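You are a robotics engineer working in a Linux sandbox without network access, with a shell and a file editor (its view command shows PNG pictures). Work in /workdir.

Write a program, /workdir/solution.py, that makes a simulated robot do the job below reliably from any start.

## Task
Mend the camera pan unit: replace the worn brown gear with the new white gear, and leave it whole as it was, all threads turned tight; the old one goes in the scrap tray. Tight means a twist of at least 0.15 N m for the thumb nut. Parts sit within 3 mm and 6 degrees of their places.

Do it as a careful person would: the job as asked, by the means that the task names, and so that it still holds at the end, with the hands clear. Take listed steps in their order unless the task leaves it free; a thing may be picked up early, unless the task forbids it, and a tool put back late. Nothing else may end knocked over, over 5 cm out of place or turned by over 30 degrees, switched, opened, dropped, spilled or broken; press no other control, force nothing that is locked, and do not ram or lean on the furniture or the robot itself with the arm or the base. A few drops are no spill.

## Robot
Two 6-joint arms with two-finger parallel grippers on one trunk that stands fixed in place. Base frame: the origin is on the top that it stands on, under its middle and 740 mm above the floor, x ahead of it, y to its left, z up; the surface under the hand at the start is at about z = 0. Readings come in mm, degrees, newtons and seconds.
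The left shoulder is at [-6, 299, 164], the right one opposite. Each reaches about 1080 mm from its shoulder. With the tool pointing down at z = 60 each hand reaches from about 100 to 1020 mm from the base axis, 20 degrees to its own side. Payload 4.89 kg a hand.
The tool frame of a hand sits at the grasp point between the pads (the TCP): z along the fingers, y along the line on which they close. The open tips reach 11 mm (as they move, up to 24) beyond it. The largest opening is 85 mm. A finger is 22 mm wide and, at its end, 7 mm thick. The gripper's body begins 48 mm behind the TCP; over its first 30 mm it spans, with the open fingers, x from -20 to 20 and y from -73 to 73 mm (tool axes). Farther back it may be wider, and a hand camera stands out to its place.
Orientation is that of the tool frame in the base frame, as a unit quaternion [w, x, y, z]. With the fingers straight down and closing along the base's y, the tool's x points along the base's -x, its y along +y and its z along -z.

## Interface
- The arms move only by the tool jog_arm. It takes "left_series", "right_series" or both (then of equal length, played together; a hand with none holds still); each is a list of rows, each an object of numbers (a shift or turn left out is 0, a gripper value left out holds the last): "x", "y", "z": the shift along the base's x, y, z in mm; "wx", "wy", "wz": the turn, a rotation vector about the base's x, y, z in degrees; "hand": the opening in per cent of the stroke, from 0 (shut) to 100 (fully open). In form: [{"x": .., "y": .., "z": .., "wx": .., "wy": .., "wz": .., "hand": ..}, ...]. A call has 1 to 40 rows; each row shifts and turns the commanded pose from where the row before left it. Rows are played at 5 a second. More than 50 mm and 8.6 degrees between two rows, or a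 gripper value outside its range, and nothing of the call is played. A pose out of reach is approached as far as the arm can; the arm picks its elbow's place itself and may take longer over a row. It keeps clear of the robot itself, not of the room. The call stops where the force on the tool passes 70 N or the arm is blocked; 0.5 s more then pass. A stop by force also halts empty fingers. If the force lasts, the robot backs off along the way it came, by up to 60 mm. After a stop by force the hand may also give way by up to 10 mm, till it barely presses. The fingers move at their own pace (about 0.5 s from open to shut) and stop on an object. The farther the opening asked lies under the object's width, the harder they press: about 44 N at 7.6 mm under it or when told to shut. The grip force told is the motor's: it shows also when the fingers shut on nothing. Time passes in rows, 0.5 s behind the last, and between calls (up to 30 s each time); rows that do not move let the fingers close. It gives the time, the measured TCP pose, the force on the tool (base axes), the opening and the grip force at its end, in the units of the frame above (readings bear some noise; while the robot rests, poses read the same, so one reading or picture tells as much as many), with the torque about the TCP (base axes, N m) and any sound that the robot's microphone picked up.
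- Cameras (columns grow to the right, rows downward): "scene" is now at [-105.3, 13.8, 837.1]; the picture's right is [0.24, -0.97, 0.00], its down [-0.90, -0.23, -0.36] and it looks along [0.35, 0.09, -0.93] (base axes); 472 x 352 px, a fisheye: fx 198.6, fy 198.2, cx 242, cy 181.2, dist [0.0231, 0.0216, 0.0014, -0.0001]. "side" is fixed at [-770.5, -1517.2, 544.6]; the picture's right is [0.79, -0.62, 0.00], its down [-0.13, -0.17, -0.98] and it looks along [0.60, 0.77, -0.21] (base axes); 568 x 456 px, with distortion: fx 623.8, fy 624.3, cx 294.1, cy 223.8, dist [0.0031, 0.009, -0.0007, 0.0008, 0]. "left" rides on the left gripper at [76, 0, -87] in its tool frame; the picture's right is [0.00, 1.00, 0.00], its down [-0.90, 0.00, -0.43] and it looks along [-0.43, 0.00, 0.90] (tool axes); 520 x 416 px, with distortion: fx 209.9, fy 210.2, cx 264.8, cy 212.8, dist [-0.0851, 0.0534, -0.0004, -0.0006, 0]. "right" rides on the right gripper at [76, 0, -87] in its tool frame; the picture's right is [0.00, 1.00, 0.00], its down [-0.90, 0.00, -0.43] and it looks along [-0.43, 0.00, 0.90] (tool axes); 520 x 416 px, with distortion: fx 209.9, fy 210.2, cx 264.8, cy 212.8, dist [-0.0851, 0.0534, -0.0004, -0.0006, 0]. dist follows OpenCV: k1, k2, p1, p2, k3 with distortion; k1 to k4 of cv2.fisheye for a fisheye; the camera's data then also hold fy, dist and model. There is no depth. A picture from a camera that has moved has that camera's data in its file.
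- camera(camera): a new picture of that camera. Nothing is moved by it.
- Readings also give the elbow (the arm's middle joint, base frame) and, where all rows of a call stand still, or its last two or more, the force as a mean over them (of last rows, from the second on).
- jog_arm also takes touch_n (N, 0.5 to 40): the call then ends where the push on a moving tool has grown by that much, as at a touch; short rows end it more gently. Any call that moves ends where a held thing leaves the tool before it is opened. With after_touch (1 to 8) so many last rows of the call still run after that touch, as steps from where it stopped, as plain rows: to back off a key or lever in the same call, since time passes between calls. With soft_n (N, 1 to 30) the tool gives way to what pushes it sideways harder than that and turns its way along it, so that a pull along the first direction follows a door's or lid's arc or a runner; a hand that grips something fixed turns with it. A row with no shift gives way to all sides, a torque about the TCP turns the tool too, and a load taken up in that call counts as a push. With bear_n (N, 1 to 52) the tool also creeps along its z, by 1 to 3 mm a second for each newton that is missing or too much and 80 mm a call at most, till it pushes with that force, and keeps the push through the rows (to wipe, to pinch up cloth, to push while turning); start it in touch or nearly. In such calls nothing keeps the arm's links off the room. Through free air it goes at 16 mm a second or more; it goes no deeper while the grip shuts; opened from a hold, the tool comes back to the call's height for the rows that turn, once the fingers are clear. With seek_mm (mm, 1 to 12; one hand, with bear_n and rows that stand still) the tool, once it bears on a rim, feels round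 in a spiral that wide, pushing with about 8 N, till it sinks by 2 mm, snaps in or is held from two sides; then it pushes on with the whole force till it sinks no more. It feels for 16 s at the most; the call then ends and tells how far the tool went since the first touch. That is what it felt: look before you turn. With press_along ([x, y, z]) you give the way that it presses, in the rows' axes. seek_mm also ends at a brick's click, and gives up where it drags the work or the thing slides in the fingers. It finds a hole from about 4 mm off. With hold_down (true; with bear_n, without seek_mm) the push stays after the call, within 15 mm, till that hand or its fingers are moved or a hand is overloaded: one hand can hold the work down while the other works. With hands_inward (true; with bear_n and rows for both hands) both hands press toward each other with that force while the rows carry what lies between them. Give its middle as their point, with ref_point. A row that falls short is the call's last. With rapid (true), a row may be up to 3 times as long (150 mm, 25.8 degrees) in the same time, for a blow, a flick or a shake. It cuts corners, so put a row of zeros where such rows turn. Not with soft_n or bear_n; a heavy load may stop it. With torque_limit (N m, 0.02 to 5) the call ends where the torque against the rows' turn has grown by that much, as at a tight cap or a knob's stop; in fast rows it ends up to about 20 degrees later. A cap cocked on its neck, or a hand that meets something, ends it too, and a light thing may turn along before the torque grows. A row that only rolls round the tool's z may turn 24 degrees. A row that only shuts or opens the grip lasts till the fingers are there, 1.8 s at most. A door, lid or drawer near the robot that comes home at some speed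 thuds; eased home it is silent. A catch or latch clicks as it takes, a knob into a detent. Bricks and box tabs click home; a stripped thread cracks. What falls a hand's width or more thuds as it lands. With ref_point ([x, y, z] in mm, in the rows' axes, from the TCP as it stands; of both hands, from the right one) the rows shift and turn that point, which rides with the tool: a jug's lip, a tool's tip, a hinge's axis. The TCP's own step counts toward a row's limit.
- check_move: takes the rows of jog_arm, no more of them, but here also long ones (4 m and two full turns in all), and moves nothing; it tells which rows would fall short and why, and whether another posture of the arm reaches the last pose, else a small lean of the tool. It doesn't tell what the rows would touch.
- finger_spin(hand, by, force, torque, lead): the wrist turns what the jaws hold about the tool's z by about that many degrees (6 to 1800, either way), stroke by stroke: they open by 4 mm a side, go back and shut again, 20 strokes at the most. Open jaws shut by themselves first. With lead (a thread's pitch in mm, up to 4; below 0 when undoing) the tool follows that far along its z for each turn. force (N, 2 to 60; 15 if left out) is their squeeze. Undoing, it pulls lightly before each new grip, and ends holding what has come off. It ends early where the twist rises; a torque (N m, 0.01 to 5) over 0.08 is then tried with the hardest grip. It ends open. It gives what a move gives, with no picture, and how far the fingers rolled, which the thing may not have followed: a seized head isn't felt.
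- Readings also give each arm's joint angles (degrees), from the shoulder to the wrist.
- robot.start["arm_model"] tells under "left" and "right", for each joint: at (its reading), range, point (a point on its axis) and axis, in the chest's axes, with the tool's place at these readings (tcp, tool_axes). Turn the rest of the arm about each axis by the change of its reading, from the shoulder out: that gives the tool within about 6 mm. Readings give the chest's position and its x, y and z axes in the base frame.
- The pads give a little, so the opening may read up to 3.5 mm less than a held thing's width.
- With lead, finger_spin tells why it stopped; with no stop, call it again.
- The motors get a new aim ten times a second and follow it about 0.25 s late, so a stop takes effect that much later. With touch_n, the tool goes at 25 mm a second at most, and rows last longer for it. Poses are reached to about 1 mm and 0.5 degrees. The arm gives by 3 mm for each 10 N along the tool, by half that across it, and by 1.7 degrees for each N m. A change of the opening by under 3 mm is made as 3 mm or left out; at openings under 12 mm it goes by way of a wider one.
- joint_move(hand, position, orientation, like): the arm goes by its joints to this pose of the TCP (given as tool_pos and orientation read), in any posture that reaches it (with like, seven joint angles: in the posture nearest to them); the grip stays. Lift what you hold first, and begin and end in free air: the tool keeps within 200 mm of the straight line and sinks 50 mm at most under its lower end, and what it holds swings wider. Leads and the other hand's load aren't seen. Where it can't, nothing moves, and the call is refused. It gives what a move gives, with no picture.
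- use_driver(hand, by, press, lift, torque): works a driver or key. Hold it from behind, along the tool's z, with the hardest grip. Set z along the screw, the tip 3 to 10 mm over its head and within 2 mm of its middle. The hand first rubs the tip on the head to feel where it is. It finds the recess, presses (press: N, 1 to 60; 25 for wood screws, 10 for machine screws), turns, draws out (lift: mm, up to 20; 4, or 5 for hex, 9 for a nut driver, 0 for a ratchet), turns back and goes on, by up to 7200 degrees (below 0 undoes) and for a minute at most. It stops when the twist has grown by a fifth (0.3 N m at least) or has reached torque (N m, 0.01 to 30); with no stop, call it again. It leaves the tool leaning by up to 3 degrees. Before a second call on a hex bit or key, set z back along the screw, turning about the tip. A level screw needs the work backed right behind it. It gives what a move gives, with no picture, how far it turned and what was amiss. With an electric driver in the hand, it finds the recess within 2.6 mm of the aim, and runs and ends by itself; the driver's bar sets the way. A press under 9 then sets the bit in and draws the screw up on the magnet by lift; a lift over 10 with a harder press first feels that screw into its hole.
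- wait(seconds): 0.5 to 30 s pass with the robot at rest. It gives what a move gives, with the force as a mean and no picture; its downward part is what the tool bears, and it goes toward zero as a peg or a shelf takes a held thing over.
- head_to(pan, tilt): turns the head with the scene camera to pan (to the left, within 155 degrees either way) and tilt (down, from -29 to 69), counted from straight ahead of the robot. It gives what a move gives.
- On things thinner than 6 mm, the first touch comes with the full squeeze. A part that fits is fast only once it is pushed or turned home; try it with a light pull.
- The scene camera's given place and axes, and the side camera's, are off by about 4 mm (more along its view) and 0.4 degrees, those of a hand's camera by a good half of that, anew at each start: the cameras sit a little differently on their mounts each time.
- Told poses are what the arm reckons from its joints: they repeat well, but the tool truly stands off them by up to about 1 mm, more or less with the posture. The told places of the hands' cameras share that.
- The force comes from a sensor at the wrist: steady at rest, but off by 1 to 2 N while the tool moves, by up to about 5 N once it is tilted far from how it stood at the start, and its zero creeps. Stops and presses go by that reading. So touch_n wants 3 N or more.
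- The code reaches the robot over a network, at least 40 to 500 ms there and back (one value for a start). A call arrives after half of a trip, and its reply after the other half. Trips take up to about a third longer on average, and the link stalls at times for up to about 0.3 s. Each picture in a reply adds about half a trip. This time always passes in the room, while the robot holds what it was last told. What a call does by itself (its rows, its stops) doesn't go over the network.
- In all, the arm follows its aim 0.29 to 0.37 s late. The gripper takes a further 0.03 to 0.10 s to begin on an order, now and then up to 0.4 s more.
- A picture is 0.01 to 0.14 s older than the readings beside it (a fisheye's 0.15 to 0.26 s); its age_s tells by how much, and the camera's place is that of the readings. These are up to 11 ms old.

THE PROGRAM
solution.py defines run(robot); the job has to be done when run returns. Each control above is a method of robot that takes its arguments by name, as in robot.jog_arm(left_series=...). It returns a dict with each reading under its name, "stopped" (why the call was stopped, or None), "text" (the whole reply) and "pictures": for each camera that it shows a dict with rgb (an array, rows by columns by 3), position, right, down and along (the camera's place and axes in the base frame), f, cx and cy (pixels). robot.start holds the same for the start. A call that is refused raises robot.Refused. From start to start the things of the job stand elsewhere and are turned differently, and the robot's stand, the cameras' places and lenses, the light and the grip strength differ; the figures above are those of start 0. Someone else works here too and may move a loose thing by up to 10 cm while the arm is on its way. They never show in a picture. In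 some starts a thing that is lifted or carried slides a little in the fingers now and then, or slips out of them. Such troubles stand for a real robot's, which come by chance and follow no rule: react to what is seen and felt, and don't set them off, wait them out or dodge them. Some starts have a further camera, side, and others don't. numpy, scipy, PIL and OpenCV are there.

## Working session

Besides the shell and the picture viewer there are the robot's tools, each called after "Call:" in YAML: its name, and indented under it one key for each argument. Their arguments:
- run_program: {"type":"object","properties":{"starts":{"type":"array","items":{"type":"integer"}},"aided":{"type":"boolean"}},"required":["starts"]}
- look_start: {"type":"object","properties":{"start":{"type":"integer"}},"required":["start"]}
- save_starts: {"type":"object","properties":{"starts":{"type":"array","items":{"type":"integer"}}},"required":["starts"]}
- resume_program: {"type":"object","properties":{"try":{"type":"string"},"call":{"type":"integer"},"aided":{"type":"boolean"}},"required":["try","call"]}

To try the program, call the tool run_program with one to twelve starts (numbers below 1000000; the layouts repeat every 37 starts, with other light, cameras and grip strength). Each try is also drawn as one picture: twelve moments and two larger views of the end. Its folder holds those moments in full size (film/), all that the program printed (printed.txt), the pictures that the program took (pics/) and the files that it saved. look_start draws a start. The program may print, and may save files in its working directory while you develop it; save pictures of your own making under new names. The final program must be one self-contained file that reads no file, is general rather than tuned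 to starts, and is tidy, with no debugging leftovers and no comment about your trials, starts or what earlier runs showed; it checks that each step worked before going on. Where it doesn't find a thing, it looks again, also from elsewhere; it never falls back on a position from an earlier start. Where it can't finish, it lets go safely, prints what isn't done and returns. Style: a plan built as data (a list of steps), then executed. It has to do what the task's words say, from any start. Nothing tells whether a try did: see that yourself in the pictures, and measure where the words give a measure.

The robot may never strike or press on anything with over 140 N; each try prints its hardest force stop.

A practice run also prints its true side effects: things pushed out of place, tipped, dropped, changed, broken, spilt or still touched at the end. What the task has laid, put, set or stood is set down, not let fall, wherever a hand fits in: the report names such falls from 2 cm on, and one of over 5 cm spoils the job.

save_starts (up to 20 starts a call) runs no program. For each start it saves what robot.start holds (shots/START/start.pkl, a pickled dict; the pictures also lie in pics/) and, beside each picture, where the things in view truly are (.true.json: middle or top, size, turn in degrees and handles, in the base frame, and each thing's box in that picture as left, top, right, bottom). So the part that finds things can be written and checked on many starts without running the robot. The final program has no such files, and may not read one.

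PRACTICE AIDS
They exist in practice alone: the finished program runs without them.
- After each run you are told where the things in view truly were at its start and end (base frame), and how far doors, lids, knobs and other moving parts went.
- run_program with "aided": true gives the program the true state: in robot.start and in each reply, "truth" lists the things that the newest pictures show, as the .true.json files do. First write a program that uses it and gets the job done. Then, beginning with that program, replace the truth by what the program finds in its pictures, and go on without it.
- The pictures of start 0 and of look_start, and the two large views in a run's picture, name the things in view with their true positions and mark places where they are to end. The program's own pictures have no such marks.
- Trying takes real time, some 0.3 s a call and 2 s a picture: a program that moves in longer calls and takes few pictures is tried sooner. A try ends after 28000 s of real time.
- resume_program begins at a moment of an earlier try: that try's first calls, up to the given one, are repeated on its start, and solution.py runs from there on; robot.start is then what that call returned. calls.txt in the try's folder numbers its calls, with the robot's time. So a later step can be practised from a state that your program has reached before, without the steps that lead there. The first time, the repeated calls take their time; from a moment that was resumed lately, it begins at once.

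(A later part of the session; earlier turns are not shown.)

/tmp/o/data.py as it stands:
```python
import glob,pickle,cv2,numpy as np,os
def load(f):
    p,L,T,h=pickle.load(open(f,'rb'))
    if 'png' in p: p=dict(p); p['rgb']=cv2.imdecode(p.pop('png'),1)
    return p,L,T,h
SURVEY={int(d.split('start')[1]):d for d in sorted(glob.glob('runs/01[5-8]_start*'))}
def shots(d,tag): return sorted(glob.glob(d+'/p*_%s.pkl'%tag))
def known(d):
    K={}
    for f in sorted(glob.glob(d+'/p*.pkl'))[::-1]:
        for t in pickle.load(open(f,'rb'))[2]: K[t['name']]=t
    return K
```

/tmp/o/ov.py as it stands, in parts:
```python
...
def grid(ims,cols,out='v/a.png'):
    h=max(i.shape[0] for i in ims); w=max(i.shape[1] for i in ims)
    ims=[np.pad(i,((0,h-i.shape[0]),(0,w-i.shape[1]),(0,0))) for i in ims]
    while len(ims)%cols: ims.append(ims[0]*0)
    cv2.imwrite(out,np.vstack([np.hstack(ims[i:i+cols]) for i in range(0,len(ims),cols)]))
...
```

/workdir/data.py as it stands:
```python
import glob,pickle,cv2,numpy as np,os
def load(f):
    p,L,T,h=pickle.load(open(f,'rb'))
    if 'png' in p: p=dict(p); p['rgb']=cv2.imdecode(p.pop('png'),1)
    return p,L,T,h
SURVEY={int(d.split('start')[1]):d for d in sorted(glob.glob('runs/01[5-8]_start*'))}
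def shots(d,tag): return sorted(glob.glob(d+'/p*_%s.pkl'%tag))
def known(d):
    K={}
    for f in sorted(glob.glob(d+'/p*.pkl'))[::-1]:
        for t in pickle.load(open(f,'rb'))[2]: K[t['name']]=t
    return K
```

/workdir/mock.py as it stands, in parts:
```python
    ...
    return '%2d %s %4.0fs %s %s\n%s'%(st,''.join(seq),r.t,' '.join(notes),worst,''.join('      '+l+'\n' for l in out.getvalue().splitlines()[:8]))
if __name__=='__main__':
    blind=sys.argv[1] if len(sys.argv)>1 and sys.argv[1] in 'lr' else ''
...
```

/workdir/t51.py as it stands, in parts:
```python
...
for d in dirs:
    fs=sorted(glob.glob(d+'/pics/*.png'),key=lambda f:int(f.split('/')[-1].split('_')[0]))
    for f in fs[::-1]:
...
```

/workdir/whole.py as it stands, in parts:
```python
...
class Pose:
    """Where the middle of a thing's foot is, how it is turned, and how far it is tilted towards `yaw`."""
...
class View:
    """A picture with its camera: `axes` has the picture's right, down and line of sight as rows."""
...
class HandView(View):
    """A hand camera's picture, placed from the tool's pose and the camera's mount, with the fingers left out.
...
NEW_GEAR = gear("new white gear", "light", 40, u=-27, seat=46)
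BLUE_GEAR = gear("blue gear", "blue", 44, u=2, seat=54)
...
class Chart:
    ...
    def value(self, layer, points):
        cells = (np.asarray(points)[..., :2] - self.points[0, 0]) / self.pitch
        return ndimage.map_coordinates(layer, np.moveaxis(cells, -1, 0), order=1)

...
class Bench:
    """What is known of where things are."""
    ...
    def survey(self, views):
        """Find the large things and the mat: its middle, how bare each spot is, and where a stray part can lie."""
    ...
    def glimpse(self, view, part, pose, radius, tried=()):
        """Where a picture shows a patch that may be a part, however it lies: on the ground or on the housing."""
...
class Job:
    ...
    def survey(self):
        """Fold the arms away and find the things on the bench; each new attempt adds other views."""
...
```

Call:
run_program:
  starts: [235,236,237,238,239,240,241,242,243,244,245,246]

```text
start 235: the program ran to its end; ended at 4705 s after 2635 calls; force stops 0; side effects: none; picture: runs/046_start235/film.png
truly, at the start (base frame, mm): pan unit housing middle [245.0, -33.0, 48.0], turned -113.0 degrees; white gear middle [141.0, 206.0, 15.0], turned -126.0 degrees; blue gear middle [244.0, -35.0, 65.0], turned -113.0 degrees; brass output gear middle [232.0, -63.0, 87.0], turned -113.0 degrees; bearing plate middle [245.0, -33.0, 81.0], turned -113.0 degrees; thumb nut middle [275.0, 39.0, 92.0], turned -113.0 degrees; thumb nut middle [215.0, -105.0, 92.0], turned -113.0 degrees; study camera middle [227.0, -61.0, 123.0], turned -113.0 degrees; worn brown gear middle [256.0, -8.0, 57.0], turned -113.0 degrees; pan scrap top [200.0, -249.0, 4.0], turned -61.0 degrees; pan unit leaflet middle [437.0, -81.0, 133.0], turned -91.0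 degrees
truly, at the end (base frame, mm): pan unit housing middle [243.0, -32.0, 48.0], turned -113.0 degrees; white gear middle [254.0, -7.0, 57.0], turned 76.0 degrees; blue gear middle [42.0, 105.0, 11.0], turned -121.0 degrees; brass output gear middle [141.0, -1.0, 25.0], turned -150.0 degrees; orange spacer middle [141.0, 61.0, 4.0], turned -120.0 degrees; bearing plate middle [361.0, 261.0, 21.0], turned 0.0 degrees; thumb nut middle [306.0, 260.0, 9.0], turned 30.0 degrees; thumb nut middle [415.0, 260.0, 9.0], turned 59.0 degrees; study camera middle [275.0, 160.0, 22.0], turned -90.0 degrees; worn brown gear middle [201.0, -251.0, 15.0], turned -120.0 degrees; pan scrap top [200.0, -249.0, 4.0], turned -61.0 degrees
put on the blue gear: the fingers did not close on the blue gear
put on the blue gear: the blue gear is not to be found
put on the blue gear: the blue gear is not to be found
put on the blue gear: the blue gear is not to be found
put on the blue gear: the blue gear is not to be found
put on the blue gear: the blue gear is not to be found
put on the blue gear: the blue gear is not to be found
put on the blue gear: the blue gear is not to be found
put on the blue gear: the blue gear is not to be found
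put on the blue gear: the blue gear is not to be found
Not done: put on the blue gear; put on the brass output gear; put on the spacer; put on the bearing plate; put on the thumb nut at the motor end; tighten the thumb nut at the motor end; put on the thumb nut at the output end; tighten the thumb nut at the output end; put on the study camera

start 236: the program ran to its end; ended at 1377 s after 434 calls; force stops 0; side effects: none; picture: runs/046_start236/film.png
truly, at the start (base frame, mm): pan unit housing middle [161.0, -58.0, 48.0], turned -33.0 degrees; white gear middle [173.0, 223.0, 15.0], turned -60.0 degrees; blue gear middle [162.0, -59.0, 65.0], turned -33.0 degrees; brass output gear middle [188.0, -76.0, 87.0], turned -33.0 degrees; bearing plate middle [161.0, -58.0, 81.0], turned -33.0 degrees; thumb nut middle [95.0, -15.0, 92.0], turned -33.0 degrees; thumb nut middle [226.0, -100.0, 92.0], turned -33.0 degrees; study camera middle [185.0, -81.0, 123.0], turned -33.0 degrees; worn brown gear middle [138.0, -43.0, 57.0], turned -33.0 degrees; pan scrap top [217.0, -249.0, 4.0], turned -20.0 degrees; pan unit leaflet middle [473.0, -203.0, 133.0], turned -95.0 degrees
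truly, at the end (base frame, mm): pan unit housing middle [161.0, -56.0, 48.0], turned -33.0 degrees; white gear middle [139.0, -41.0, 57.0], turned 147.0 degrees; blue gear middle [163.0, -57.0, 65.0], turned -33.0 degrees; brass output gear middle [189.0, -74.0, 87.0], turned -34.0 degrees; bearing plate middle [161.0, -57.0, 81.0], turned -33.0 degrees; thumb nut middle [96.0, -13.0, 92.0], turned 41.0 degrees; thumb nut middle [226.0, -99.0, 92.0], turned -13.0 degrees; study camera middle [185.0, -79.0, 123.0], turned -33.0 degrees; worn brown gear middle [218.0, -250.0, 15.0], turned -29.0 degrees; pan scrap top [217.0, -249.0, 4.0], turned -20.0 degrees
The worn gear is in the scrap tray, and the unit is whole again with the new gear in it.

start 237: the program ran to its end; ended at 1321 s after 414 calls; force stops 0; side effects: none; picture: runs/046_start237/film.png
truly, at the start (base frame, mm): pan unit housing middle [193.0, 34.0, 48.0], turned -91.0 degrees; white gear middle [208.0, 227.0, 15.0], turned -104.0 degrees; blue gear middle [193.0, 32.0, 65.0], turned -91.0 degrees; brass output gear middle [192.0, 1.0, 87.0], turned -91.0 degrees; bearing plate middle [193.0, 34.0, 81.0], turned -91.0 degrees; thumb nut middle [193.0, 112.0, 92.0], turned -91.0 degrees; thumb nut middle [192.0, -44.0, 92.0], turned -91.0 degrees; study camera middle [186.0, 1.0, 123.0], turned -91.0 degrees; worn brown gear middle [193.0, 61.0, 57.0], turned -91.0 degrees; pan scrap top [330.0, -328.0, 4.0], turned -88.0 degrees; pan unit leaflet middle [487.0, 99.0, 133.0], turned -77.0 degrees; scrap tray middle [330.0, -328.0, 9.0], turned -88.0 degrees; spares tray middle [208.0, 227.0, 9.0], turned -104.0 degrees
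truly, at the end (base frame, mm): pan unit housing middle [191.0, 33.0, 48.0], turned -91.0 degrees; white gear middle [191.0, 60.0, 57.0], turned 85.0 degrees; blue gear middle [191.0, 31.0, 65.0], turned -91.0 degrees; brass output gear middle [191.0, 0.0, 87.0], turned -87.0 degrees; bearing plate middle [191.0, 34.0, 80.0], turned -91.0 degrees; thumb nut middle [192.0, 111.0, 92.0], turned -129.0 degrees; thumb nut middle [190.0, -45.0, 92.0], turned 169.0 degrees; study camera middle [185.0, 0.0, 123.0], turned -91.0 degrees; worn brown gear middle [330.0, -328.0, 15.0], turned -150.0 degrees; pan scrap top [330.0, -328.0, 4.0], turned -88.0 degrees
The worn gear is in the scrap tray, and the unit is whole again with the new gear in it.

start 238: the program ran to its end; ended at 1345 s after 441 calls; force stops 0; side effects: none; picture: runs/046_start238/film.png
truly, at the start (base frame, mm): pan unit housing middle [256.0, -56.0, 48.0], turned 104.0 degrees; white gear middle [22.0, -232.0, 15.0], turned 76.0 degrees; blue gear middle [255.0, -54.0, 65.0], turned 104.0 degrees; brass output gear middle [247.0, -24.0, 87.0], turned 104.0 degrees; bearing plate middle [256.0, -56.0, 81.0], turned 104.0 degrees; thumb nut middle [275.0, -131.0, 92.0], turned 104.0 degrees; thumb nut middle [236.0, 20.0, 92.0], turned 104.0 degrees; study camera middle [253.0, -22.0, 123.0], turned 104.0 degrees; worn brown gear middle [262.0, -82.0, 57.0], turned 104.0 degrees; pan scrap top [65.0, 169.0, 4.0], turned -144.0 degrees
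truly, at the end (base frame, mm): pan unit housing middle [254.0, -55.0, 48.0], turned 105.0 degrees; white gear middle [262.0, -81.0, 57.0], turned 101.0 degrees; blue gear middle [254.0, -53.0, 65.0], turned 105.0 degrees; brass output gear middle [246.0, -24.0, 87.0], turned 104.0 degrees; bearing plate middle [254.0, -56.0, 80.0], turned 105.0 degrees; thumb nut middle [274.0, -131.0, 92.0], turned 154.0 degrees; thumb nut middle [234.0, 20.0, 92.0], turned 159.0 degrees; study camera middle [251.0, -22.0, 123.0], turned 105.0 degrees; worn brown gear middle [79.0, 181.0, 15.0], turned -150.0 degrees; pan scrap top [65.0, 169.0, 4.0], turned -144.0 degrees
The worn gear is in the scrap tray, and the unit is whole again with the new gear in it.

start 239: the program ran to its end; ended at 1395 s after 436 calls; force stops 0; side effects: none; picture: runs/046_start239/film.png
truly, at the start (base frame, mm): pan unit housing middle [182.0, -89.0, 48.0], turned -141.0 degrees; white gear middle [213.0, 152.0, 15.0], turned -117.0 degrees; blue gear middle [181.0, -90.0, 65.0], turned -141.0 degrees; brass output gear middle [157.0, -110.0, 87.0], turned -141.0 degrees; bearing plate middle [182.0, -89.0, 81.0], turned -141.0 degrees; thumb nut middle [243.0, -40.0, 92.0], turned -141.0 degrees; study camera middle [153.0, -105.0, 123.0], turned -141.0 degrees; worn brown gear middle [203.0, -72.0, 57.0], turned -141.0 degrees; pan scrap top [245.0, -386.0, 4.0], turned -58.0 degrees; pan unit leaflet middle [491.0, -83.0, 133.0], turned -97.0 degrees; scrap tray middle [245.0, -386.0, 9.0], turned -58.0 degrees
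truly, at the end (base frame, mm): pan unit housing middle [181.0, -86.0, 48.0], turned -140.0 degrees; white gear middle [202.0, -69.0, 57.0], turned 43.0 degrees; blue gear middle [179.0, -87.0, 65.0], turned -140.0 degrees; brass output gear middle [155.0, -107.0, 87.0], turned -139.0 degrees; bearing plate middle [181.0, -86.0, 81.0], turned -140.0 degrees; thumb nut middle [241.0, -36.0, 92.0], turned 74.0 degrees; thumb nut middle [121.0, -136.0, 92.0], turned -163.0 degrees; study camera middle [151.0, -103.0, 123.0], turned -140.0 degrees; worn brown gear middle [245.0, -388.0, 15.0], turned -121.0 degrees; pan scrap top [245.0, -386.0, 4.0], turned -58.0 degrees
put on the brass output gear: the brass output gear does not go down its pin
The worn gear is in the scrap tray, and the unit is whole again with the new gear in it.

start 240: the program ran to its end; ended at 1461 s after 442 calls; force stops 0; side effects: none; picture: runs/046_start240/film.png
truly, at the start (base frame, mm): pan unit housing middle [175.0, -37.0, 48.0], turned -114.0 degrees; white gear middle [192.0, 221.0, 15.0], turned -54.0 degrees; blue gear middle [175.0, -39.0, 65.0], turned -114.0 degrees; brass output gear middle [162.0, -67.0, 87.0], turned -114.0 degrees; bearing plate middle [175.0, -37.0, 81.0], turned -114.0 degrees; thumb nut middle [207.0, 34.0, 92.0], turned -114.0 degrees; thumb nut middle [143.0, -108.0, 92.0], turned -114.0 degrees; study camera middle [156.0, -65.0, 123.0], turned -114.0 degrees; worn brown gear middle [186.0, -12.0, 57.0], turned -114.0 degrees; pan scrap top [250.0, -335.0, 4.0], turned -69.0 degrees; pan unit leaflet middle [475.0, -91.0, 133.0], turned -84.0 degrees; scrap tray middle [250.0, -335.0, 9.0], turned -69.0 degrees
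truly, at the end (base frame, mm): pan unit housing middle [174.0, -35.0, 48.0], turned -114.0 degrees; white gear middle [184.0, -11.0, 57.0], turned 82.0 degrees; blue gear middle [173.0, -37.0, 65.0], turned -114.0 degrees; brass output gear middle [160.0, -66.0, 87.0], turned -113.0 degrees; bearing plate middle [173.0, -36.0, 81.0], turned -114.0 degrees; thumb nut middle [205.0, 36.0, 92.0], turned -20.0 degrees; thumb nut middle [142.0, -107.0, 92.0], turned -48.0 degrees; study camera middle [155.0, -63.0, 123.0], turned -114.0 degrees; worn brown gear middle [250.0, -334.0, 15.0], turned -121.0 degrees; pan scrap top [250.0, -335.0, 4.0], turned -69.0 degrees
The worn gear is in the scrap tray, and the unit is whole again with the new gear in it.

start 241: the program ran to its end; ended at 1382 s after 414 calls; force stops 0; side effects: none; picture: runs/046_start241/film.png
truly, at the start (base frame, mm): pan unit housing middle [161.0, 66.0, 48.0], turned -61.0 degrees; white gear middle [233.0, 320.0, 15.0], turned -101.0 degrees; blue gear middle [161.0, 64.0, 65.0], turned -61.0 degrees; brass output gear middle [176.0, 37.0, 87.0], turned -61.0 degrees; bearing plate middle [161.0, 66.0, 81.0], turned -61.0 degrees; thumb nut middle [123.0, 134.0, 92.0], turned -61.0 degrees; thumb nut middle [198.0, -3.0, 92.0], turned -61.0 degrees; study camera middle [171.0, 34.0, 123.0], turned -61.0 degrees; worn brown gear middle [148.0, 89.0, 57.0], turned -61.0 degrees; pan scrap top [213.0, -144.0, 4.0], turned -171.0 degrees; pan unit leaflet middle [485.0, 55.0, 133.0], turned -77.0 degrees; spares tray middle [233.0, 320.0, 9.0], turned -101.0 degrees
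truly, at the end (base frame, mm): pan unit housing middle [157.0, 63.0, 48.0], turned -62.0 degrees; white gear middle [145.0, 87.0, 57.0], turned 117.0 degrees; blue gear middle [158.0, 61.0, 65.0], turned -62.0 degrees; brass output gear middle [173.0, 34.0, 87.0], turned -62.0 degrees; bearing plate middle [157.0, 64.0, 80.0], turned -62.0 degrees; thumb nut middle [121.0, 132.0, 92.0], turned -115.0 degrees; thumb nut middle [194.0, -6.0, 92.0], turned -108.0 degrees; study camera middle [167.0, 31.0, 123.0], turned -62.0 degrees; worn brown gear middle [213.0, -144.0, 15.0], turned -90.0 degrees; pan scrap top [213.0, -144.0, 4.0], turned -171.0 degrees
The worn gear is in the scrap tray, and the unit is whole again with the new gear in it.

start 242: the program ran to its end; ended at 1473 s after 443 calls; force stops 0; side effects: none; picture: runs/046_start242/film.png
truly, at the start (base frame, mm): pan unit housing middle [180.0, 4.0, 48.0], turned 8.0 degrees; white gear middle [152.0, -175.0, 15.0], turned 75.0 degrees; blue gear middle [182.0, 5.0, 65.0], turned 8.0 degrees; brass output gear middle [213.0, 9.0, 87.0], turned 8.0 degrees; bearing plate middle [180.0, 4.0, 81.0], turned 8.0 degrees; thumb nut middle [103.0, -6.0, 92.0], turned 8.0 degrees; thumb nut middle [258.0, 14.0, 92.0], turned 8.0 degrees; study camera middle [214.0, 3.0, 123.0], turned 8.0 degrees; worn brown gear middle [153.0, 1.0, 57.0], turned 8.0 degrees; pan scrap top [15.0, 177.0, 4.0], turned -111.0 degrees
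truly, at the end (base frame, mm): pan unit housing middle [179.0, 3.0, 48.0], turned 6.0 degrees; white gear middle [153.0, 0.0, 57.0], turned 2.0 degrees; blue gear middle [182.0, 4.0, 65.0], turned 7.0 degrees; brass output gear middle [212.0, 7.0, 87.0], turned 6.0 degrees; bearing plate middle [180.0, 3.0, 81.0], turned 6.0 degrees; thumb nut middle [102.0, -5.0, 92.0], turned -98.0 degrees; thumb nut middle [257.0, 12.0, 92.0], turned 40.0 degrees; study camera middle [213.0, 1.0, 123.0], turned 6.0 degrees; worn brown gear middle [21.0, 196.0, 15.0], turned 60.0 degrees; pan scrap top [15.0, 177.0, 4.0], turned -111.0 degrees
The worn gear is in the scrap tray, and the unit is whole again with the new gear in it.

start 243: the program ran to its end; ended at 1384 s after 412 calls; force stops 0; side effects: none; picture: runs/046_start243/film.png
truly, at the start (base frame, mm): pan unit housing middle [178.0, 75.0, 48.0], turned -164.0 degrees; white gear middle [189.0, 253.0, 15.0], turned -75.0 degrees; blue gear middle [176.0, 74.0, 65.0], turned -164.0 degrees; brass output gear middle [146.0, 66.0, 87.0], turned -164.0 degrees; bearing plate middle [178.0, 75.0, 81.0], turned -164.0 degrees; thumb nut middle [253.0, 96.0, 92.0], turned -164.0 degrees; thumb nut middle [103.0, 54.0, 92.0], turned -164.0 degrees; study camera middle [144.0, 72.0, 123.0], turned -164.0 degrees; worn brown gear middle [204.0, 82.0, 57.0], turned -164.0 degrees; pan scrap top [227.0, -192.0, 4.0], turned 46.0 degrees; pan unit leaflet middle [458.0, -66.0, 133.0], turned -97.0 degrees
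truly, at the end (base frame, mm): pan unit housing middle [178.0, 72.0, 48.0], turned -164.0 degrees; white gear middle [203.0, 80.0, 57.0], turned 21.0 degrees; blue gear middle [175.0, 72.0, 65.0], turned -165.0 degrees; brass output gear middle [146.0, 64.0, 87.0], turned -164.0 degrees; bearing plate middle [178.0, 73.0, 81.0], turned -164.0 degrees; thumb nut middle [253.0, 94.0, 92.0], turned -153.0 degrees; thumb nut middle [102.0, 51.0, 92.0], turned -66.0 degrees; study camera middle [144.0, 69.0, 123.0], turned -164.0 degrees; worn brown gear middle [227.0, -192.0, 15.0], turned 150.0 degrees; pan scrap top [227.0, -192.0, 4.0], turned 46.0 degrees
The worn gear is in the scrap tray, and the unit is whole again with the new gear in it.

start 244: the program ran to its end; ended at 1314 s after 415 calls; force stops 0; side effects: none; picture: runs/046_start244/film.png
truly, at the start (base frame, mm): pan unit housing middle [243.0, -62.0, 48.0], turned -138.0 degrees; white gear middle [119.0, 226.0, 15.0], turned -127.0 degrees; blue gear middle [242.0, -63.0, 65.0], turned -138.0 degrees; brass output gear middle [219.0, -84.0, 87.0], turned -138.0 degrees; bearing plate middle [243.0, -62.0, 81.0], turned -138.0 degrees; thumb nut middle [301.0, -10.0, 92.0], turned -138.0 degrees; thumb nut middle [185.0, -114.0, 92.0], turned -138.0 degrees; study camera middle [215.0, -79.0, 123.0], turned -138.0 degrees; worn brown gear middle [263.0, -44.0, 57.0], turned -138.0 degrees; pan scrap top [251.0, -252.0, 4.0], turned -92.0 degrees; pan unit leaflet middle [504.0, 71.0, 133.0], turned -95.0 degrees
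truly, at the end (base frame, mm): pan unit housing middle [243.0, -63.0, 48.0], turned -139.0 degrees; white gear middle [263.0, -45.0, 57.0], turned 64.0 degrees; blue gear middle [242.0, -64.0, 65.0], turned -139.0 degrees; brass output gear middle [218.0, -85.0, 87.0], turned -139.0 degrees; bearing plate middle [243.0, -63.0, 80.0], turned -138.0 degrees; thumb nut middle [301.0, -12.0, 92.0], turned -175.0 degrees; thumb nut middle [184.0, -115.0, 92.0], turned 124.0 degrees; study camera middle [214.0, -80.0, 123.0], turned -139.0 degrees; worn brown gear middle [253.0, -251.0, 15.0], turned -180.0 degrees; pan scrap top [251.0, -252.0, 4.0], turned -92.0 degrees
The worn gear is in the scrap tray, and the unit is whole again with the new gear in it.

start 245: the program ran to its end; ended at 1441 s after 417 calls; force stops 0; side effects: none; picture: runs/046_start245/film.png
truly, at the start (base frame, mm): pan unit housing middle [314.0, 18.0, 48.0], turned -82.0 degrees; white gear middle [318.0, 254.0, 15.0], turned -82.0 degrees; blue gear middle [314.0, 16.0, 65.0], turned -82.0 degrees; brass output gear middle [319.0, -15.0, 87.0], turned -82.0 degrees; bearing plate middle [314.0, 18.0, 81.0], turned -82.0 degrees; thumb nut middle [303.0, 95.0, 92.0], turned -82.0 degrees; thumb nut middle [326.0, -60.0, 92.0], turned -82.0 degrees; study camera middle [313.0, -16.0, 123.0], turned -82.0 degrees; worn brown gear middle [310.0, 44.0, 57.0], turned -82.0 degrees; pan scrap top [191.0, -207.0, 4.0], turned -23.0 degrees; pan unit leaflet middle [503.0, -86.0, 133.0], turned -95.0 degrees; spares tray middle [318.0, 254.0, 9.0], turned -82.0 degrees
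truly, at the end (base frame, mm): pan unit housing middle [311.0, 16.0, 48.0], turned -82.0 degrees; white gear middle [308.0, 43.0, 57.0], turned 96.0 degrees; blue gear middle [312.0, 14.0, 65.0], turned -81.0 degrees; brass output gear middle [317.0, -17.0, 87.0], turned -78.0 degrees; bearing plate middle [311.0, 17.0, 81.0], turned -82.0 degrees; thumb nut middle [300.0, 93.0, 92.0], turned 165.0 degrees; thumb nut middle [323.0, -61.0, 92.0], turned 84.0 degrees; study camera middle [311.0, -17.0, 123.0], turned -81.0 degrees; worn brown gear middle [192.0, -208.0, 15.0], turned -91.0 degrees; pan scrap top [191.0, -207.0, 4.0], turned -23.0 degrees
The worn gear is in the scrap tray, and the unit is whole again with the new gear in it.

start 246: the program ran to its end; ended at 1422 s after 468 calls; force stops 0; side effects: none; picture: runs/046_start246/film.png
truly, at the start (base frame, mm): pan unit housing middle [139.0, -37.0, 48.0], turned -79.0 degrees; white gear middle [141.0, 226.0, 15.0], turned -50.0 degrees; blue gear middle [140.0, -39.0, 65.0], turned -79.0 degrees; brass output gear middle [146.0, -70.0, 87.0], turned -79.0 degrees; bearing plate middle [139.0, -37.0, 81.0], turned -79.0 degrees; thumb nut middle [125.0, 40.0, 92.0], turned -79.0 degrees; thumb nut middle [154.0, -114.0, 92.0], turned -79.0 degrees; study camera middle [140.0, -71.0, 123.0], turned -79.0 degrees; worn brown gear middle [135.0, -11.0, 57.0], turned -79.0 degrees; pan scrap top [238.0, -289.0, 4.0], turned -74.0 degrees; pan unit leaflet middle [465.0, -72.0, 133.0], turned -91.0 degrees
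truly, at the end (base frame, mm): pan unit housing middle [139.0, -36.0, 48.0], turned -79.0 degrees; blue gear middle [139.0, -37.0, 65.0], turned -79.0 degrees; brass output gear middle [145.0, -69.0, 87.0], turned -79.0 degrees; bearing plate middle [138.0, -36.0, 81.0], turned -79.0 degrees; thumb nut middle [124.0, 41.0, 92.0], turned 77.0 degrees; thumb nut middle [153.0, -112.0, 92.0], turned -167.0 degrees; study camera middle [139.0, -70.0, 123.0], turned -79.0 degrees; worn brown gear middle [237.0, -288.0, 15.0], turned -91.0 degrees; pan scrap top [238.0, -289.0, 4.0], turned -74.0 degrees
put on the study camera: the fingers did not close on the study camera
The worn gear is in the scrap tray, and the unit is whole again with the new gear in it.
```

```bash
cd /workdir && ls runs/046_start235 && ls runs/046_start235/pics | wc -l && grep -n "" runs/046_start235/calls.txt | sed -n 255,330p | cut -c1-170; cat ov.py | head -60
```

```text
calls.txt
film
film.png
pics
printed.txt
solution.py
1062
255:255 827.0 s jog_arm
256:256 827.3 s camera
257:257 827.9 s check_move
258:258 830.0 s jog_arm
259:259 831.5 s jog_arm
260:260 831.8 s camera
261:261 832.4 s check_move
262:262 833.8 s jog_arm
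263:263 838.3 s jog_arm
264:264 839.7 s jog_arm
265:265 840.0 s camera
266:266 840.6 s check_move
267:267 842.0 s jog_arm
268:268 847.0 s jog_arm
269:269 848.4 s jog_arm
270:270 848.8 s camera
271:271 850.9 s check_move
272:272 852.3 s jog_arm
273:273 854.4 s jog_arm
274:274 855.8 s jog_arm
275:275 856.1 s camera
276:276 856.8 s check_move
277:277 858.1 s jog_arm
278:278 860.2 s jog_arm
279:279 861.6 s jog_arm
280:280 862.0 s camera
281:281 862.8 s check_move
282:282 864.2 s jog_arm
283:283 868.8 s jog_arm
284:284 870.1 s jog_arm
285:285 870.5 s camera
286:286 871.0 s check_move
287:287 872.4 s jog_arm
288:288 873.9 s jog_arm
289:289 878.1 s jog_arm
290:290 879.5 s jog_arm
291:291 879.8 s camera
292:292 881.8 s check_move
293:293 883.1 s jog_arm
294:294 885.6 s jog_arm
295:295 887.1 s jog_arm
296:296 887.4 s camera
297:297 888.0 s check_move
298:298 889.4 s jog_arm
299:299 894.0 s jog_arm
300:300 895.4 s jog_arm
301:301 895.7 s camera
302:302 896.4 s check_move
303:303 897.8 s jog_arm
304:304 902.3 s jog_arm
305:305 903.7 s jog_arm
306:306 904.1 s camera
307:307 906.4 s check_move
308:308 907.7 s jog_arm
309:309 912.3 s jog_arm
310:310 912.7 s camera
311:311 913.3 s check_move
312:312 915.4 s jog_arm
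313:313 916.7 s jog_arm
314:314 917.1 s camera
315:315 917.6 s check_move
316:316 919.0 s jog_arm
317:317 923.5 s jog_arm
318:318 925.1 s jog_arm
319:319 925.5 s camera
320:320 926.0 s check_move
321:321 927.4 s jog_arm
322:322 931.9 s jog_arm
323:323 933.3 s jog_arm
324:324 933.6 s camera
325:325 935.5 s check_move
326:326 936.9 s jog_arm
327:327 939.8 s jog_arm
328:328 941.2 s jog_arm
329:329 941.5 s camera
330:330 942.2 s check_move
from whole import *
import whole
from data import *
np.set_printoptions(precision=2,suppress=True,linewidth=200,floatmode='fixed')
def hv(f,m=np.zeros(7)):
    p,L,T,h=load(f); v=HandView(p,np.array(L[h+'_tool_pos']),np.array(m)); v.L,v.T,v.h=L,T,h; return v
def rect(v,pose,z,hu,hvv,sc=5,gamma=0.55,outline=None,reach=2.5):
    U,V=np.meshgrid(np.arange(-hu,hu,1/sc),np.arange(hvv,-hvv,-1/sc))
    im=np.nan_to_num(v.sample(pose.place(np.stack([U,V,0*U+z],-1))))
    im=(255*(im/255)**gamma).astype(np.uint8)[...,::-1].copy()
    if outline is not None:
        for p in outline.outline: cv2.circle(im,(int((p[0]+hu)*sc),int((hvv-p[1])*sc)),1,(0,255,255),-1)
        pieces,rays=find_edges(v,outline,pose,reach)
        for p in pose.local(v.on_plane(rays,pieces[:,2]+pose.z)): cv2.circle(im,(int((p[0]+hu)*sc),int((hvv-p[1])*sc)),1,(0,0,255),-1)
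    return im
def grid(ims,cols,out='v/a.png'):
    h=max(i.shape[0] for i in ims); w=max(i.shape[1] for i in ims)
    ims=[np.pad(i,((0,h-i.shape[0]),(0,w-i.shape[1]),(0,0))) for i in ims]
    while len(ims)%cols: ims.append(ims[0]*0)
    cv2.imwrite(out,np.vstack([np.hstack(ims[i:i+cols]) for i in range(0,len(ims),cols)]))
def pic(d,n): return glob.glob(d+'/p%03d_*.pkl'%n)[0]
```

View /workdir/runs/046_start235/film.png

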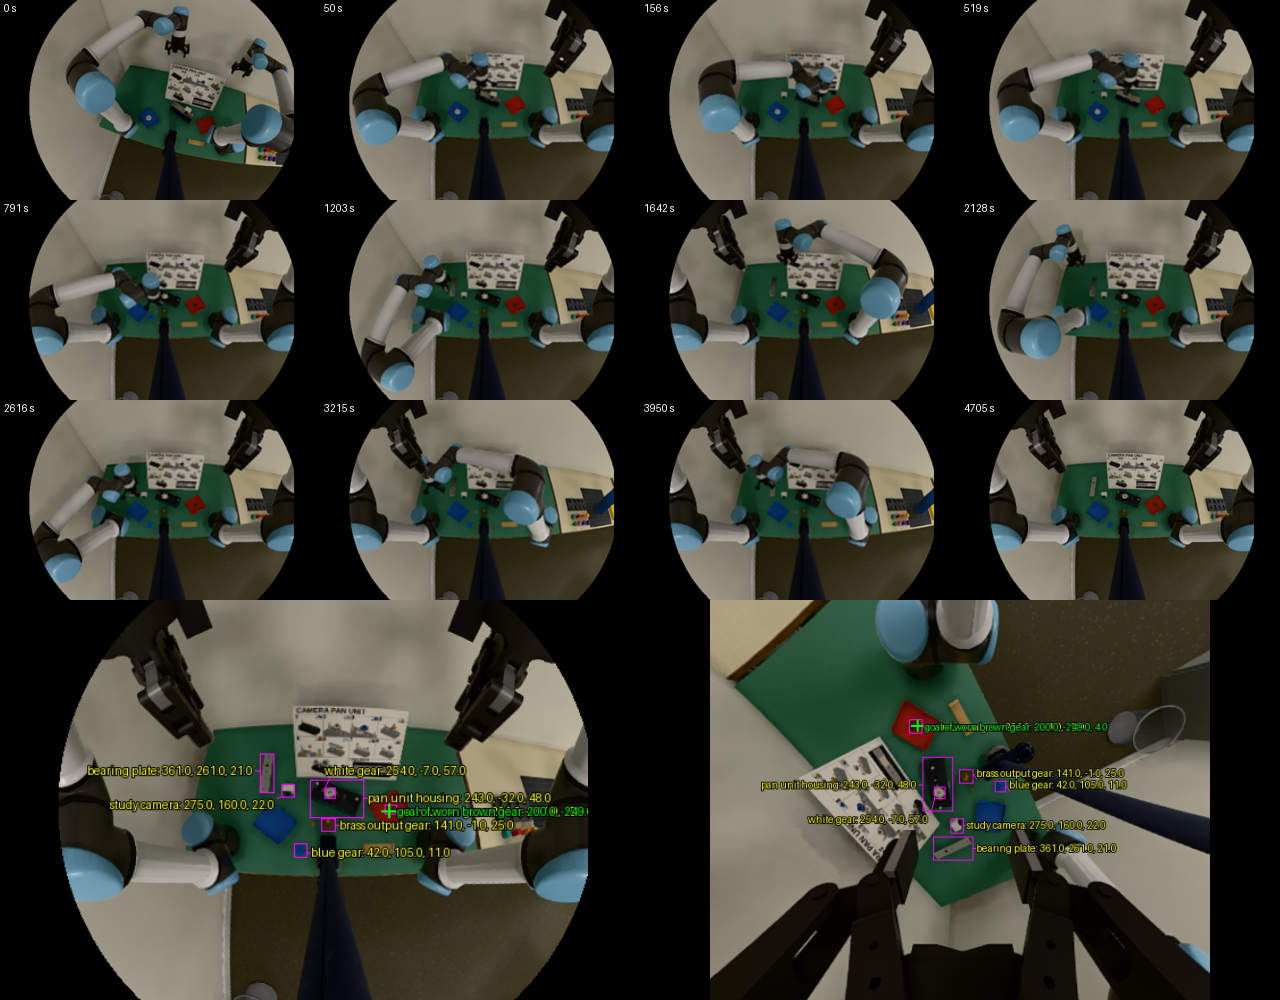

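```bash
cd /workdir && ls runs/046_start235/pics | sed -n 30,75p | tr '\n' ' '; cat runs/046_start235/pics/$(ls runs/046_start235/pics | grep json | sed -n 30p); echo; cat data.py; cat src/dev.py src/z_dev.py
```

```text
041_left.png 064_left.json 064_left.png 089_left.json 089_left.png 1001_left.json 1001_left.png 1006_left.json 1006_left.png 1011_left.json 1011_left.png 1016_left.json 1016_left.png 1021_left.json 1021_left.png 1026_left.json 1026_left.png 1031_left.json 1031_left.png 1035_left.json 1035_left.png 1040_left.json 1040_left.png 1045_left.json 1045_left.png 1051_left.json 1051_left.png 1055_left.json 1055_left.png 1059_left.json 1059_left.png 1064_left.json 1064_left.png 1070_left.json 1070_left.png 1074_left.json 1074_left.png 1078_left.json 1078_left.png 1083_left.json 1083_left.png 1088_left.json 1088_left.png 1093_left.json 1093_left.png 1098_left.json {"position": [151.6, 264.1, 221.2], "right": [0.8661, 0.4998, 0.0024], "down": [0.4496, -0.7812, 0.4332], "along": [0.2183, -0.3741, -0.9013], "f": 209.9, "cx": 264.8, "cy": 212.8, "fy": 210.2, "dist": [-0.0851, 0.0534, -0.0004, -0.0006, 0], "model": "radial", "age_s": 0.106}
import glob,pickle,cv2,numpy as np,os
def load(f):
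    p,L,T,h=pickle.load(open(f,'rb'))
    if 'png' in p: p=dict(p); p['rgb']=cv2.imdecode(p.pop('png'),1)
    return p,L,T,h
SURVEY={int(d.split('start')[1]):d for d in sorted(glob.glob('runs/01[5-8]_start*'))}
def shots(d,tag): return sorted(glob.glob(d+'/p*_%s.pkl'%tag))
def known(d):
    K={}
    for f in sorted(glob.glob(d+'/p*.pkl'))[::-1]:
        for t in pickle.load(open(f,'rb'))[2]: K[t['name']]=t
    return K


# ---- development only
import pickle as _pickle


def log(*a):
    with open('log.txt', 'a') as f:
        print(*a, file=f)


class Logged:
    """Wraps the robot: prints each call in short and saves each picture with readings and truth."""

    def __init__(self, robot):
        self._r, self.start, self.Refused = robot, robot.start, robot.Refused
        self.last, self.n, self.tag, self.truth, self.known = robot.start, 0, "", [], {}

    def _line(self, name, kw, o):
        side = kw.get("hand") or ("left" if "left_series" in kw else "right")
        skip = ("t:", "left_", "right_", "chest", "head", "left joints", "right joints")
        ex = " | ".join(l for l in o["text"].split("\n") if not l.startswith(skip))
        ex = ex.replace("the force on the tool changed by as much as was asked; the commanded pose now lies on the row's line, as far along as the tool got", "TOUCH")
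        ex = ex.replace("; the commanded pose is now the measured one", "")
        opt = {k: v for k, v in kw.items() if not k.endswith("series") and k != "hand"}
        q = o[side + "_orientation"]; R = Rotation.from_quat([q[1], q[2], q[3], q[0]]).as_matrix()
        log("  #%d %.0fs %s %s %s yaw %.1f F%s M%s w%.1f %s %s" % (self.n, o["t"], name, side[0], o[side + "_tool_pos"], np.degrees(np.arctan2(-R[1, 0], -R[0, 0])),
              o[side + "_wrist_force"], o[side + "_moment"], o[side + "_grip_width"], opt or "", ex))

    def __getattr__(self, name):
        def call(**kw):
            o = getattr(self._r, name)(**kw)
            self.n += 1
            if name == "camera":
                p = dict(o["pictures"][kw["camera"]]); p["png"] = cv2.imencode(".png", p.pop("rgb"))[1]
                self.truth = o.get("truth", [])
                for t in self.truth:
                    self.known[t["name"]] = t
                r = {k: v for k, v in self.last.items() if k not in ("pictures", "truth", "arm_model")}
                _pickle.dump((p, r, self.truth, kw["camera"]), open("p%03d_%s.pkl" % (self.n, self.tag.replace(" ", "-")), "wb"))
                log("  #%d picture %s %s" % (self.n, kw["camera"], self.tag))
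            elif name == "check_move":
                if "fall short" in o["text"]:
                    log("  #%d check: %s" % (self.n, o["text"][:140].replace("\n", " ")))
            else:
                self.last = o
                if name in ("jog_arm", "finger_spin"):
                    self._line(name[:4], kw, o)
            return o
        return call

    def tell(self, *names):
        for t in self.truth:
            if any(n in t["name"] for n in names):
                log("     T", t["name"], t.get("centre") or t.get("top"), t.get("yaw"), t.get("tilt"), t.get("foot_top_z"))


def _wrap(cls, name, show=lambda self, a, r: r):
    f = getattr(cls, name)
    @functools.wraps(f)
    def g(self, *a, **k):
        ns = " ".join(x.name for x in a if isinstance(x, Thing))
        if cls is Job:
            log("==", name, ns)
        rob = getattr(self, "robot", None)
        if rob is not None and name in ("find", "straddle", "fit", "calibrate", "survey"):
            rob.tag = name + "-" + ns
        try:
            r = f(self, *a, **k)
        except Exception as e:
            log("  !!", name, ns, repr(e)[:200])
            if name == "find":
                rob.tell(ns.replace("new ", "").split(" at ")[0])
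            raise
        if cls is not Job:
            log("   >", name, ns, show(self, a, r))
            if name == "find":
                rob.tell(*{"pan unit": ["housing"]}.get(ns, [ns.replace("new ", "").split(" at ")[0]]))
        return r
    setattr(cls, name, g)


def _p(p):
    return p and "(%.2f %.2f yaw %.2f z %.1f%s)" % (p.x, p.y, wrap(p.yaw), p.z, " tilt %.0f spin %.0f" % (p.tilt, p.spin) if p.tilt else "")


for _n in ("survey", "take_off", "scrap", "put_on", "tighten", "withdraw", "recover", "take", "fit", "park", "find_room_for"):
    _wrap(Job, _n)
_wrap(Hand, "find", lambda s, a, r: _p(r))
_wrap(Hand, "straddle", lambda s, a, r: (float(r.turn), float(r.depth), float(r.lean), r.proper, r.shift))
_wrap(Hand, "plate_shift")
_wrap(Hand, "shove", lambda s, a, r: _p(s.bench.poses[a[0]]))
_wrap(Hand, "calibrate", lambda s, a, r: (s.side, s.mount.round(2).tolist(), _p(s.bench.poses[UNIT])))
_wrap(Bench, "survey", lambda s, a, r: [(t.name, _p(p)) for t, p in s.poses.items()])
_fo, _match = fit_outline, Chart.match


def fit_outline(*a, **k):
    r = _fo(*a, **k); log("     outline", _p(r[0]), "share %.2f" % r[1]); return r


def _m(self, *a, **k):
    r = _match(self, *a, **k); log("     match", _p(r[0]), "score %.2f" % r[1]); return r


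_cs, _fb = colour_share, fit_body


def fit_body(views, part, near, allowed, last):
    r = _fb(views, part, near, allowed, last)
    log("     body", part.name, "near", _p(near), "->", _p(r), r and r.place([0, 0, part.height / 2]).round(1).tolist(), "unit", _p(JOB[0].bench.poses[UNIT]))
    return r


JOB = []
_init = Job.__init__


def _i(self, robot):
    _init(self, robot); JOB.append(self)


Job.__init__ = _i


def colour_share(*a):
    r = _cs(*a); log("     share", a[1], "%.2f" % r); return r


Chart.match = _m
PLAN = [(getattr(Job, s[0].__name__), *s[1:]) for s in PLAN]
_run = run


def run(robot):
    _run(Logged(robot))
```

```bash
cd /workdir && cat > t60.py <<'E'
# pictures of a final-build run by call number
from ov import *
import json,sys,re
def fpics(d):
    fs=glob.glob(d+'/pics/*.png'); return sorted(fs,key=lambda f:int(os.path.basename(f).split('_')[0]))
def fview(f):
    p=json.load(open(f[:-3]+'json')); p['rgb']=cv2.imread(f)[...,::-1].copy()
    if 'scene' in f: return View(p)
    ax=np.array([p['right'],p['down'],p['along']])
    tool=np.array(p['position'])-ax.T@HandView.SEAT_AXES@HandView.SEAT
    return HandView(p,tool,np.zeros(7))
if __name__=='__main__':
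    d=sys.argv[1]; lo,hi=int(sys.argv[2]),int(sys.argv[3]); ims=[]
    for f in fpics(d):
        n=int(os.path.basename(f).split('_')[0])
        if lo<=n<=hi:
            v=fview(f); print(n,getattr(v,'tool_pos',v.position).round(0))
            i=cv2.imread(f)[:300,60:460].astype(np.float32); i=np.clip(255*(i/np.percentile(i,99))**0.7,0,255).astype(np.uint8)
            cv2.putText(i,str(n),(4,14),0,0.5,(0,255,255),1); ims.append(i)
    grid(ims[:16],4)
E
python3 t60.py runs/046_start235 215 292; grep -n "" runs/046_start235/calls.txt | sed -n 228,256p | cut -c1-60 | tr '\n' ';'
```

```text
217 [330.00 -25.00 176.00]
220 [298.00 -98.00 176.00]
224 [263.00  14.00 176.00]
227 [189.00  35.00 176.00]
230 [157.00 -39.00 176.00]
233 [174.00  -1.00 176.00]
237 [ 71.00 224.00 136.00]
258 [313.00 -61.00 175.00]
264 [315.00 -62.00 175.00]
268 [168.00  61.00 135.00]
279 [174.00  -3.00 174.00]
283 [102.00  23.00 134.00]
287 [169.00 137.00 280.00]
291 [120.00 103.00 134.00]
228:228 774.9 s camera;229:229 778.3 s jog_arm;230:230 780.7 s jog_arm;231:231 783.1 s jog_arm;232:232 783.4 s check_move;233:233 786.1 s jog_arm;234:234 786.4 s camera;235:235 787.0 s check_move;236:236 789.1 s jog_arm;237:237 790.5 s jog_arm;238:238 790.9 s camera;239:239 791.4 s check_move;240:240 792.8 s jog_arm;241:241 796.5 s jog_arm;242:242 804.5 s jog_arm;243:243 805.9 s jog_arm;244:244 807.4 s jog_arm;245:245 809.6 s jog_arm;246:246 809.9 s check_move;247:247 813.4 s jog_arm;248:248 813.9 s camera;249:249 814.5 s check_move;250:250 818.8 s jog_arm;251:251 820.2 s jog_arm;252:252 820.5 s camera;253:253 821.1 s check_move;254:254 822.5 s jog_arm;255:255 827.0 s jog_arm;256:256 827.3 s camera;
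```

View /workdir/v/a.png

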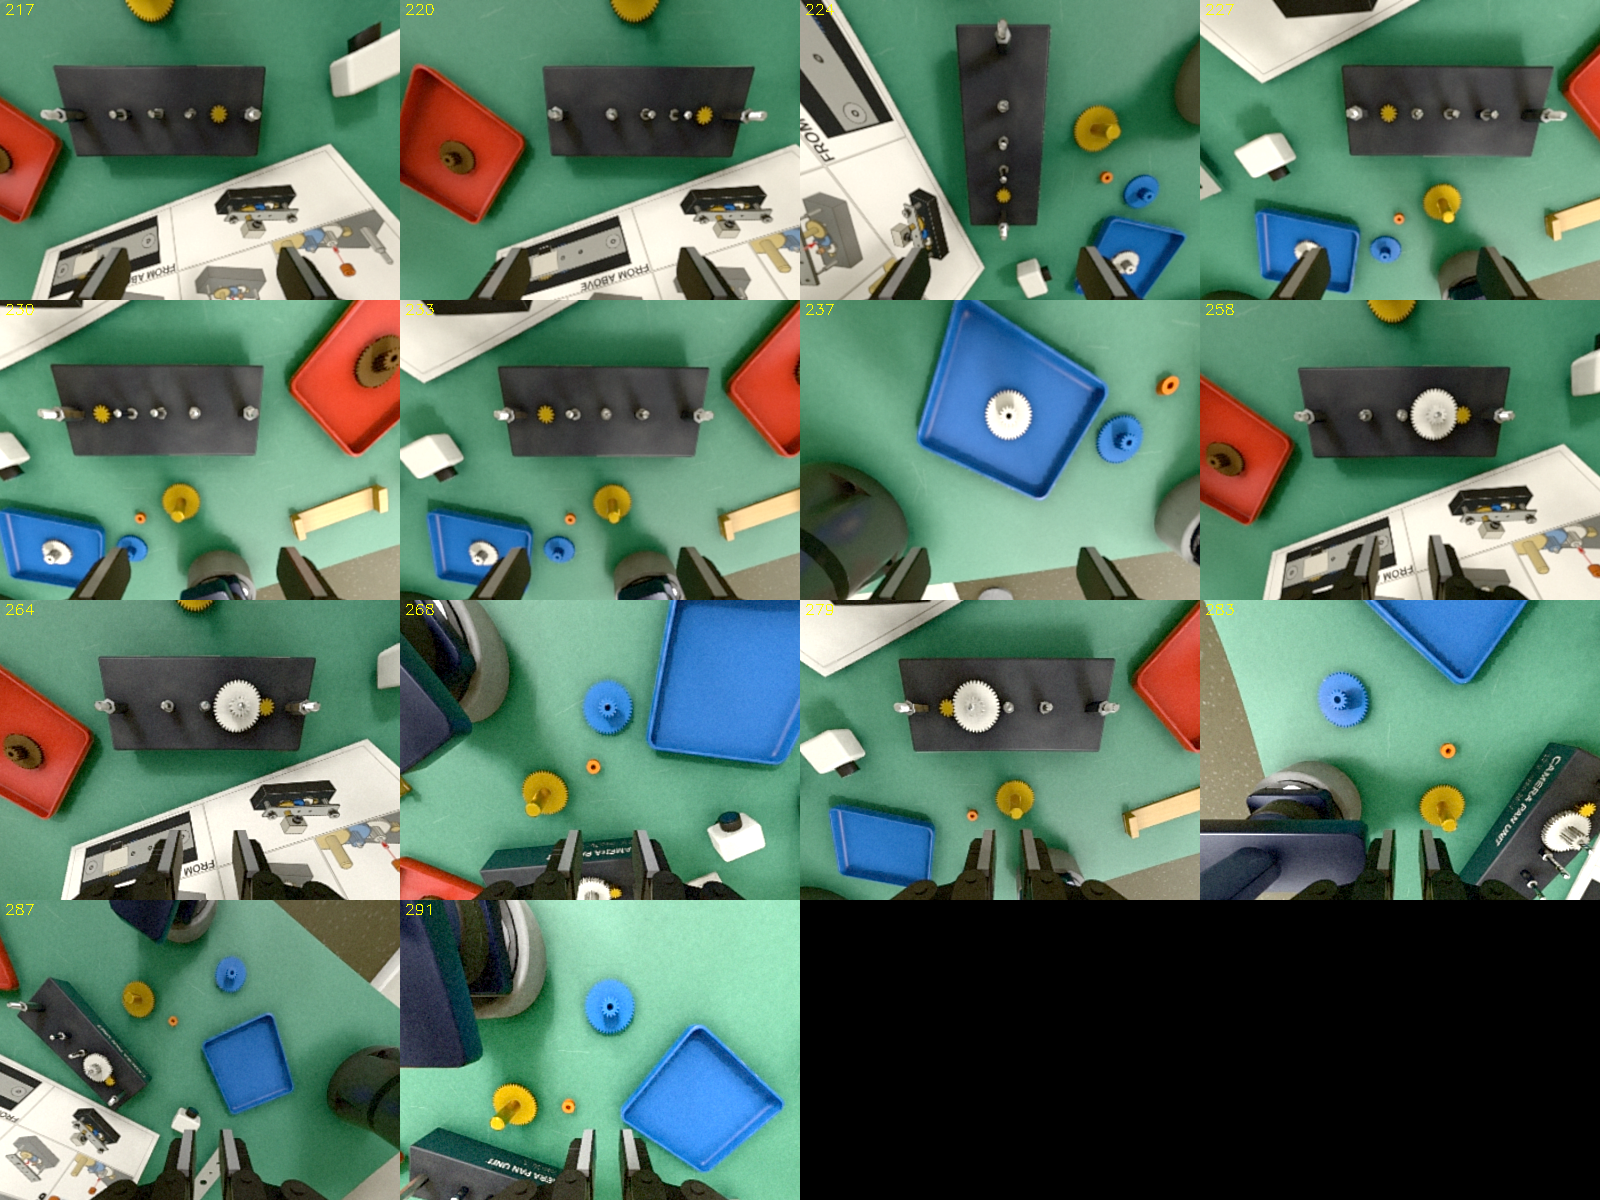

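```bash
cd /workdir && python3 t60.py runs/046_start235 280 345 && cat > t61.py <<'E'
from t60 import *
d='runs/046_start235'; fs=fpics(d); byn={int(os.path.basename(f).split('_')[0]):f for f in fs}
print([os.path.basename(f) for f in fs[:8]])
b=Bench(); first=[f for f in fs if not os.path.basename(f).startswith('000')][:3]
vs=[]
for f in first:
    p=json.load(open(f[:-3]+'json')); p['rgb']=cv2.imread(f)[...,::-1].copy(); vs.append(View(p))
b.survey(vs)
print({t.name:(round(p.x),round(p.y),round(p.yaw)) for t,p in b.poses.items()})
b.seated={NEW_GEAR}; b.poses[BLUE_GEAR]=Pose(100,100)
print('ground', b.chart.value(b.ground,np.array([[42.,105],[45,105],[40,105]])))
for n in (283,287,291):
    v=fview(byn[n]); print(n,b.glimpse(v,BLUE_GEAR,Pose(100,100),280), b.glimpse(v,BLUE_GEAR,Pose(45,105),40))
E
python3 t61.py
```

```text
283 [102.00  23.00 134.00]
287 [169.00 137.00 280.00]
291 [120.00 103.00 134.00]
297 [ 75.00   1.00 134.00]
302 [164.00 188.00 135.00]
307 [110.00  68.00 135.00]
312 [243.00 219.00 134.00]
317 [152.00 193.00 134.00]
324 [283.00 285.00 135.00]
329 [114.00 125.00 134.00]
334 [ 95.00 109.00 134.00]
339 [183.00 163.00 134.00]
343 [141.00 167.00 280.00]
['000_scene.png', '000_left.png', '000_right.png', '000_side.png', '008_scene.png', '009_left.png', '010_right.png', '015_left.png']
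{'robot': (0, 0, 0), 'pan unit': (250, -35, 246), 'leaflet': (340, -80, 268), 'spares tray': (145, 210, 50), 'scrap tray': (205, -250, 120), 'new white gear': (145, 210, 50), 'wall': (645, 0, 0)}
ground [0.40 1.00 0.00]
283 Pose(x=np.float64(45.0), y=np.float64(111.0), yaw=0.0, z=0.0, tilt=0.0, spin=0.0) Pose(x=np.float64(45.0), y=np.float64(112.33333333333333), yaw=0.0, z=0.0, tilt=0.0, spin=0.0)
287 Pose(x=np.float64(41.333333333333336), y=np.float64(103.66666666666667), yaw=0.0, z=0.0, tilt=0.0, spin=0.0) Pose(x=np.float64(41.333333333333336), y=np.float64(105.0), yaw=0.0, z=0.0, tilt=0.0, spin=0.0)
291 Pose(x=np.float64(41.333333333333336), y=np.float64(107.33333333333333), yaw=0.0, z=0.0, tilt=0.0, spin=0.0) Pose(x=np.float64(41.333333333333336), y=np.float64(108.66666666666667), yaw=0.0, z=0.0, tilt=0.0, spin=0.0)
```

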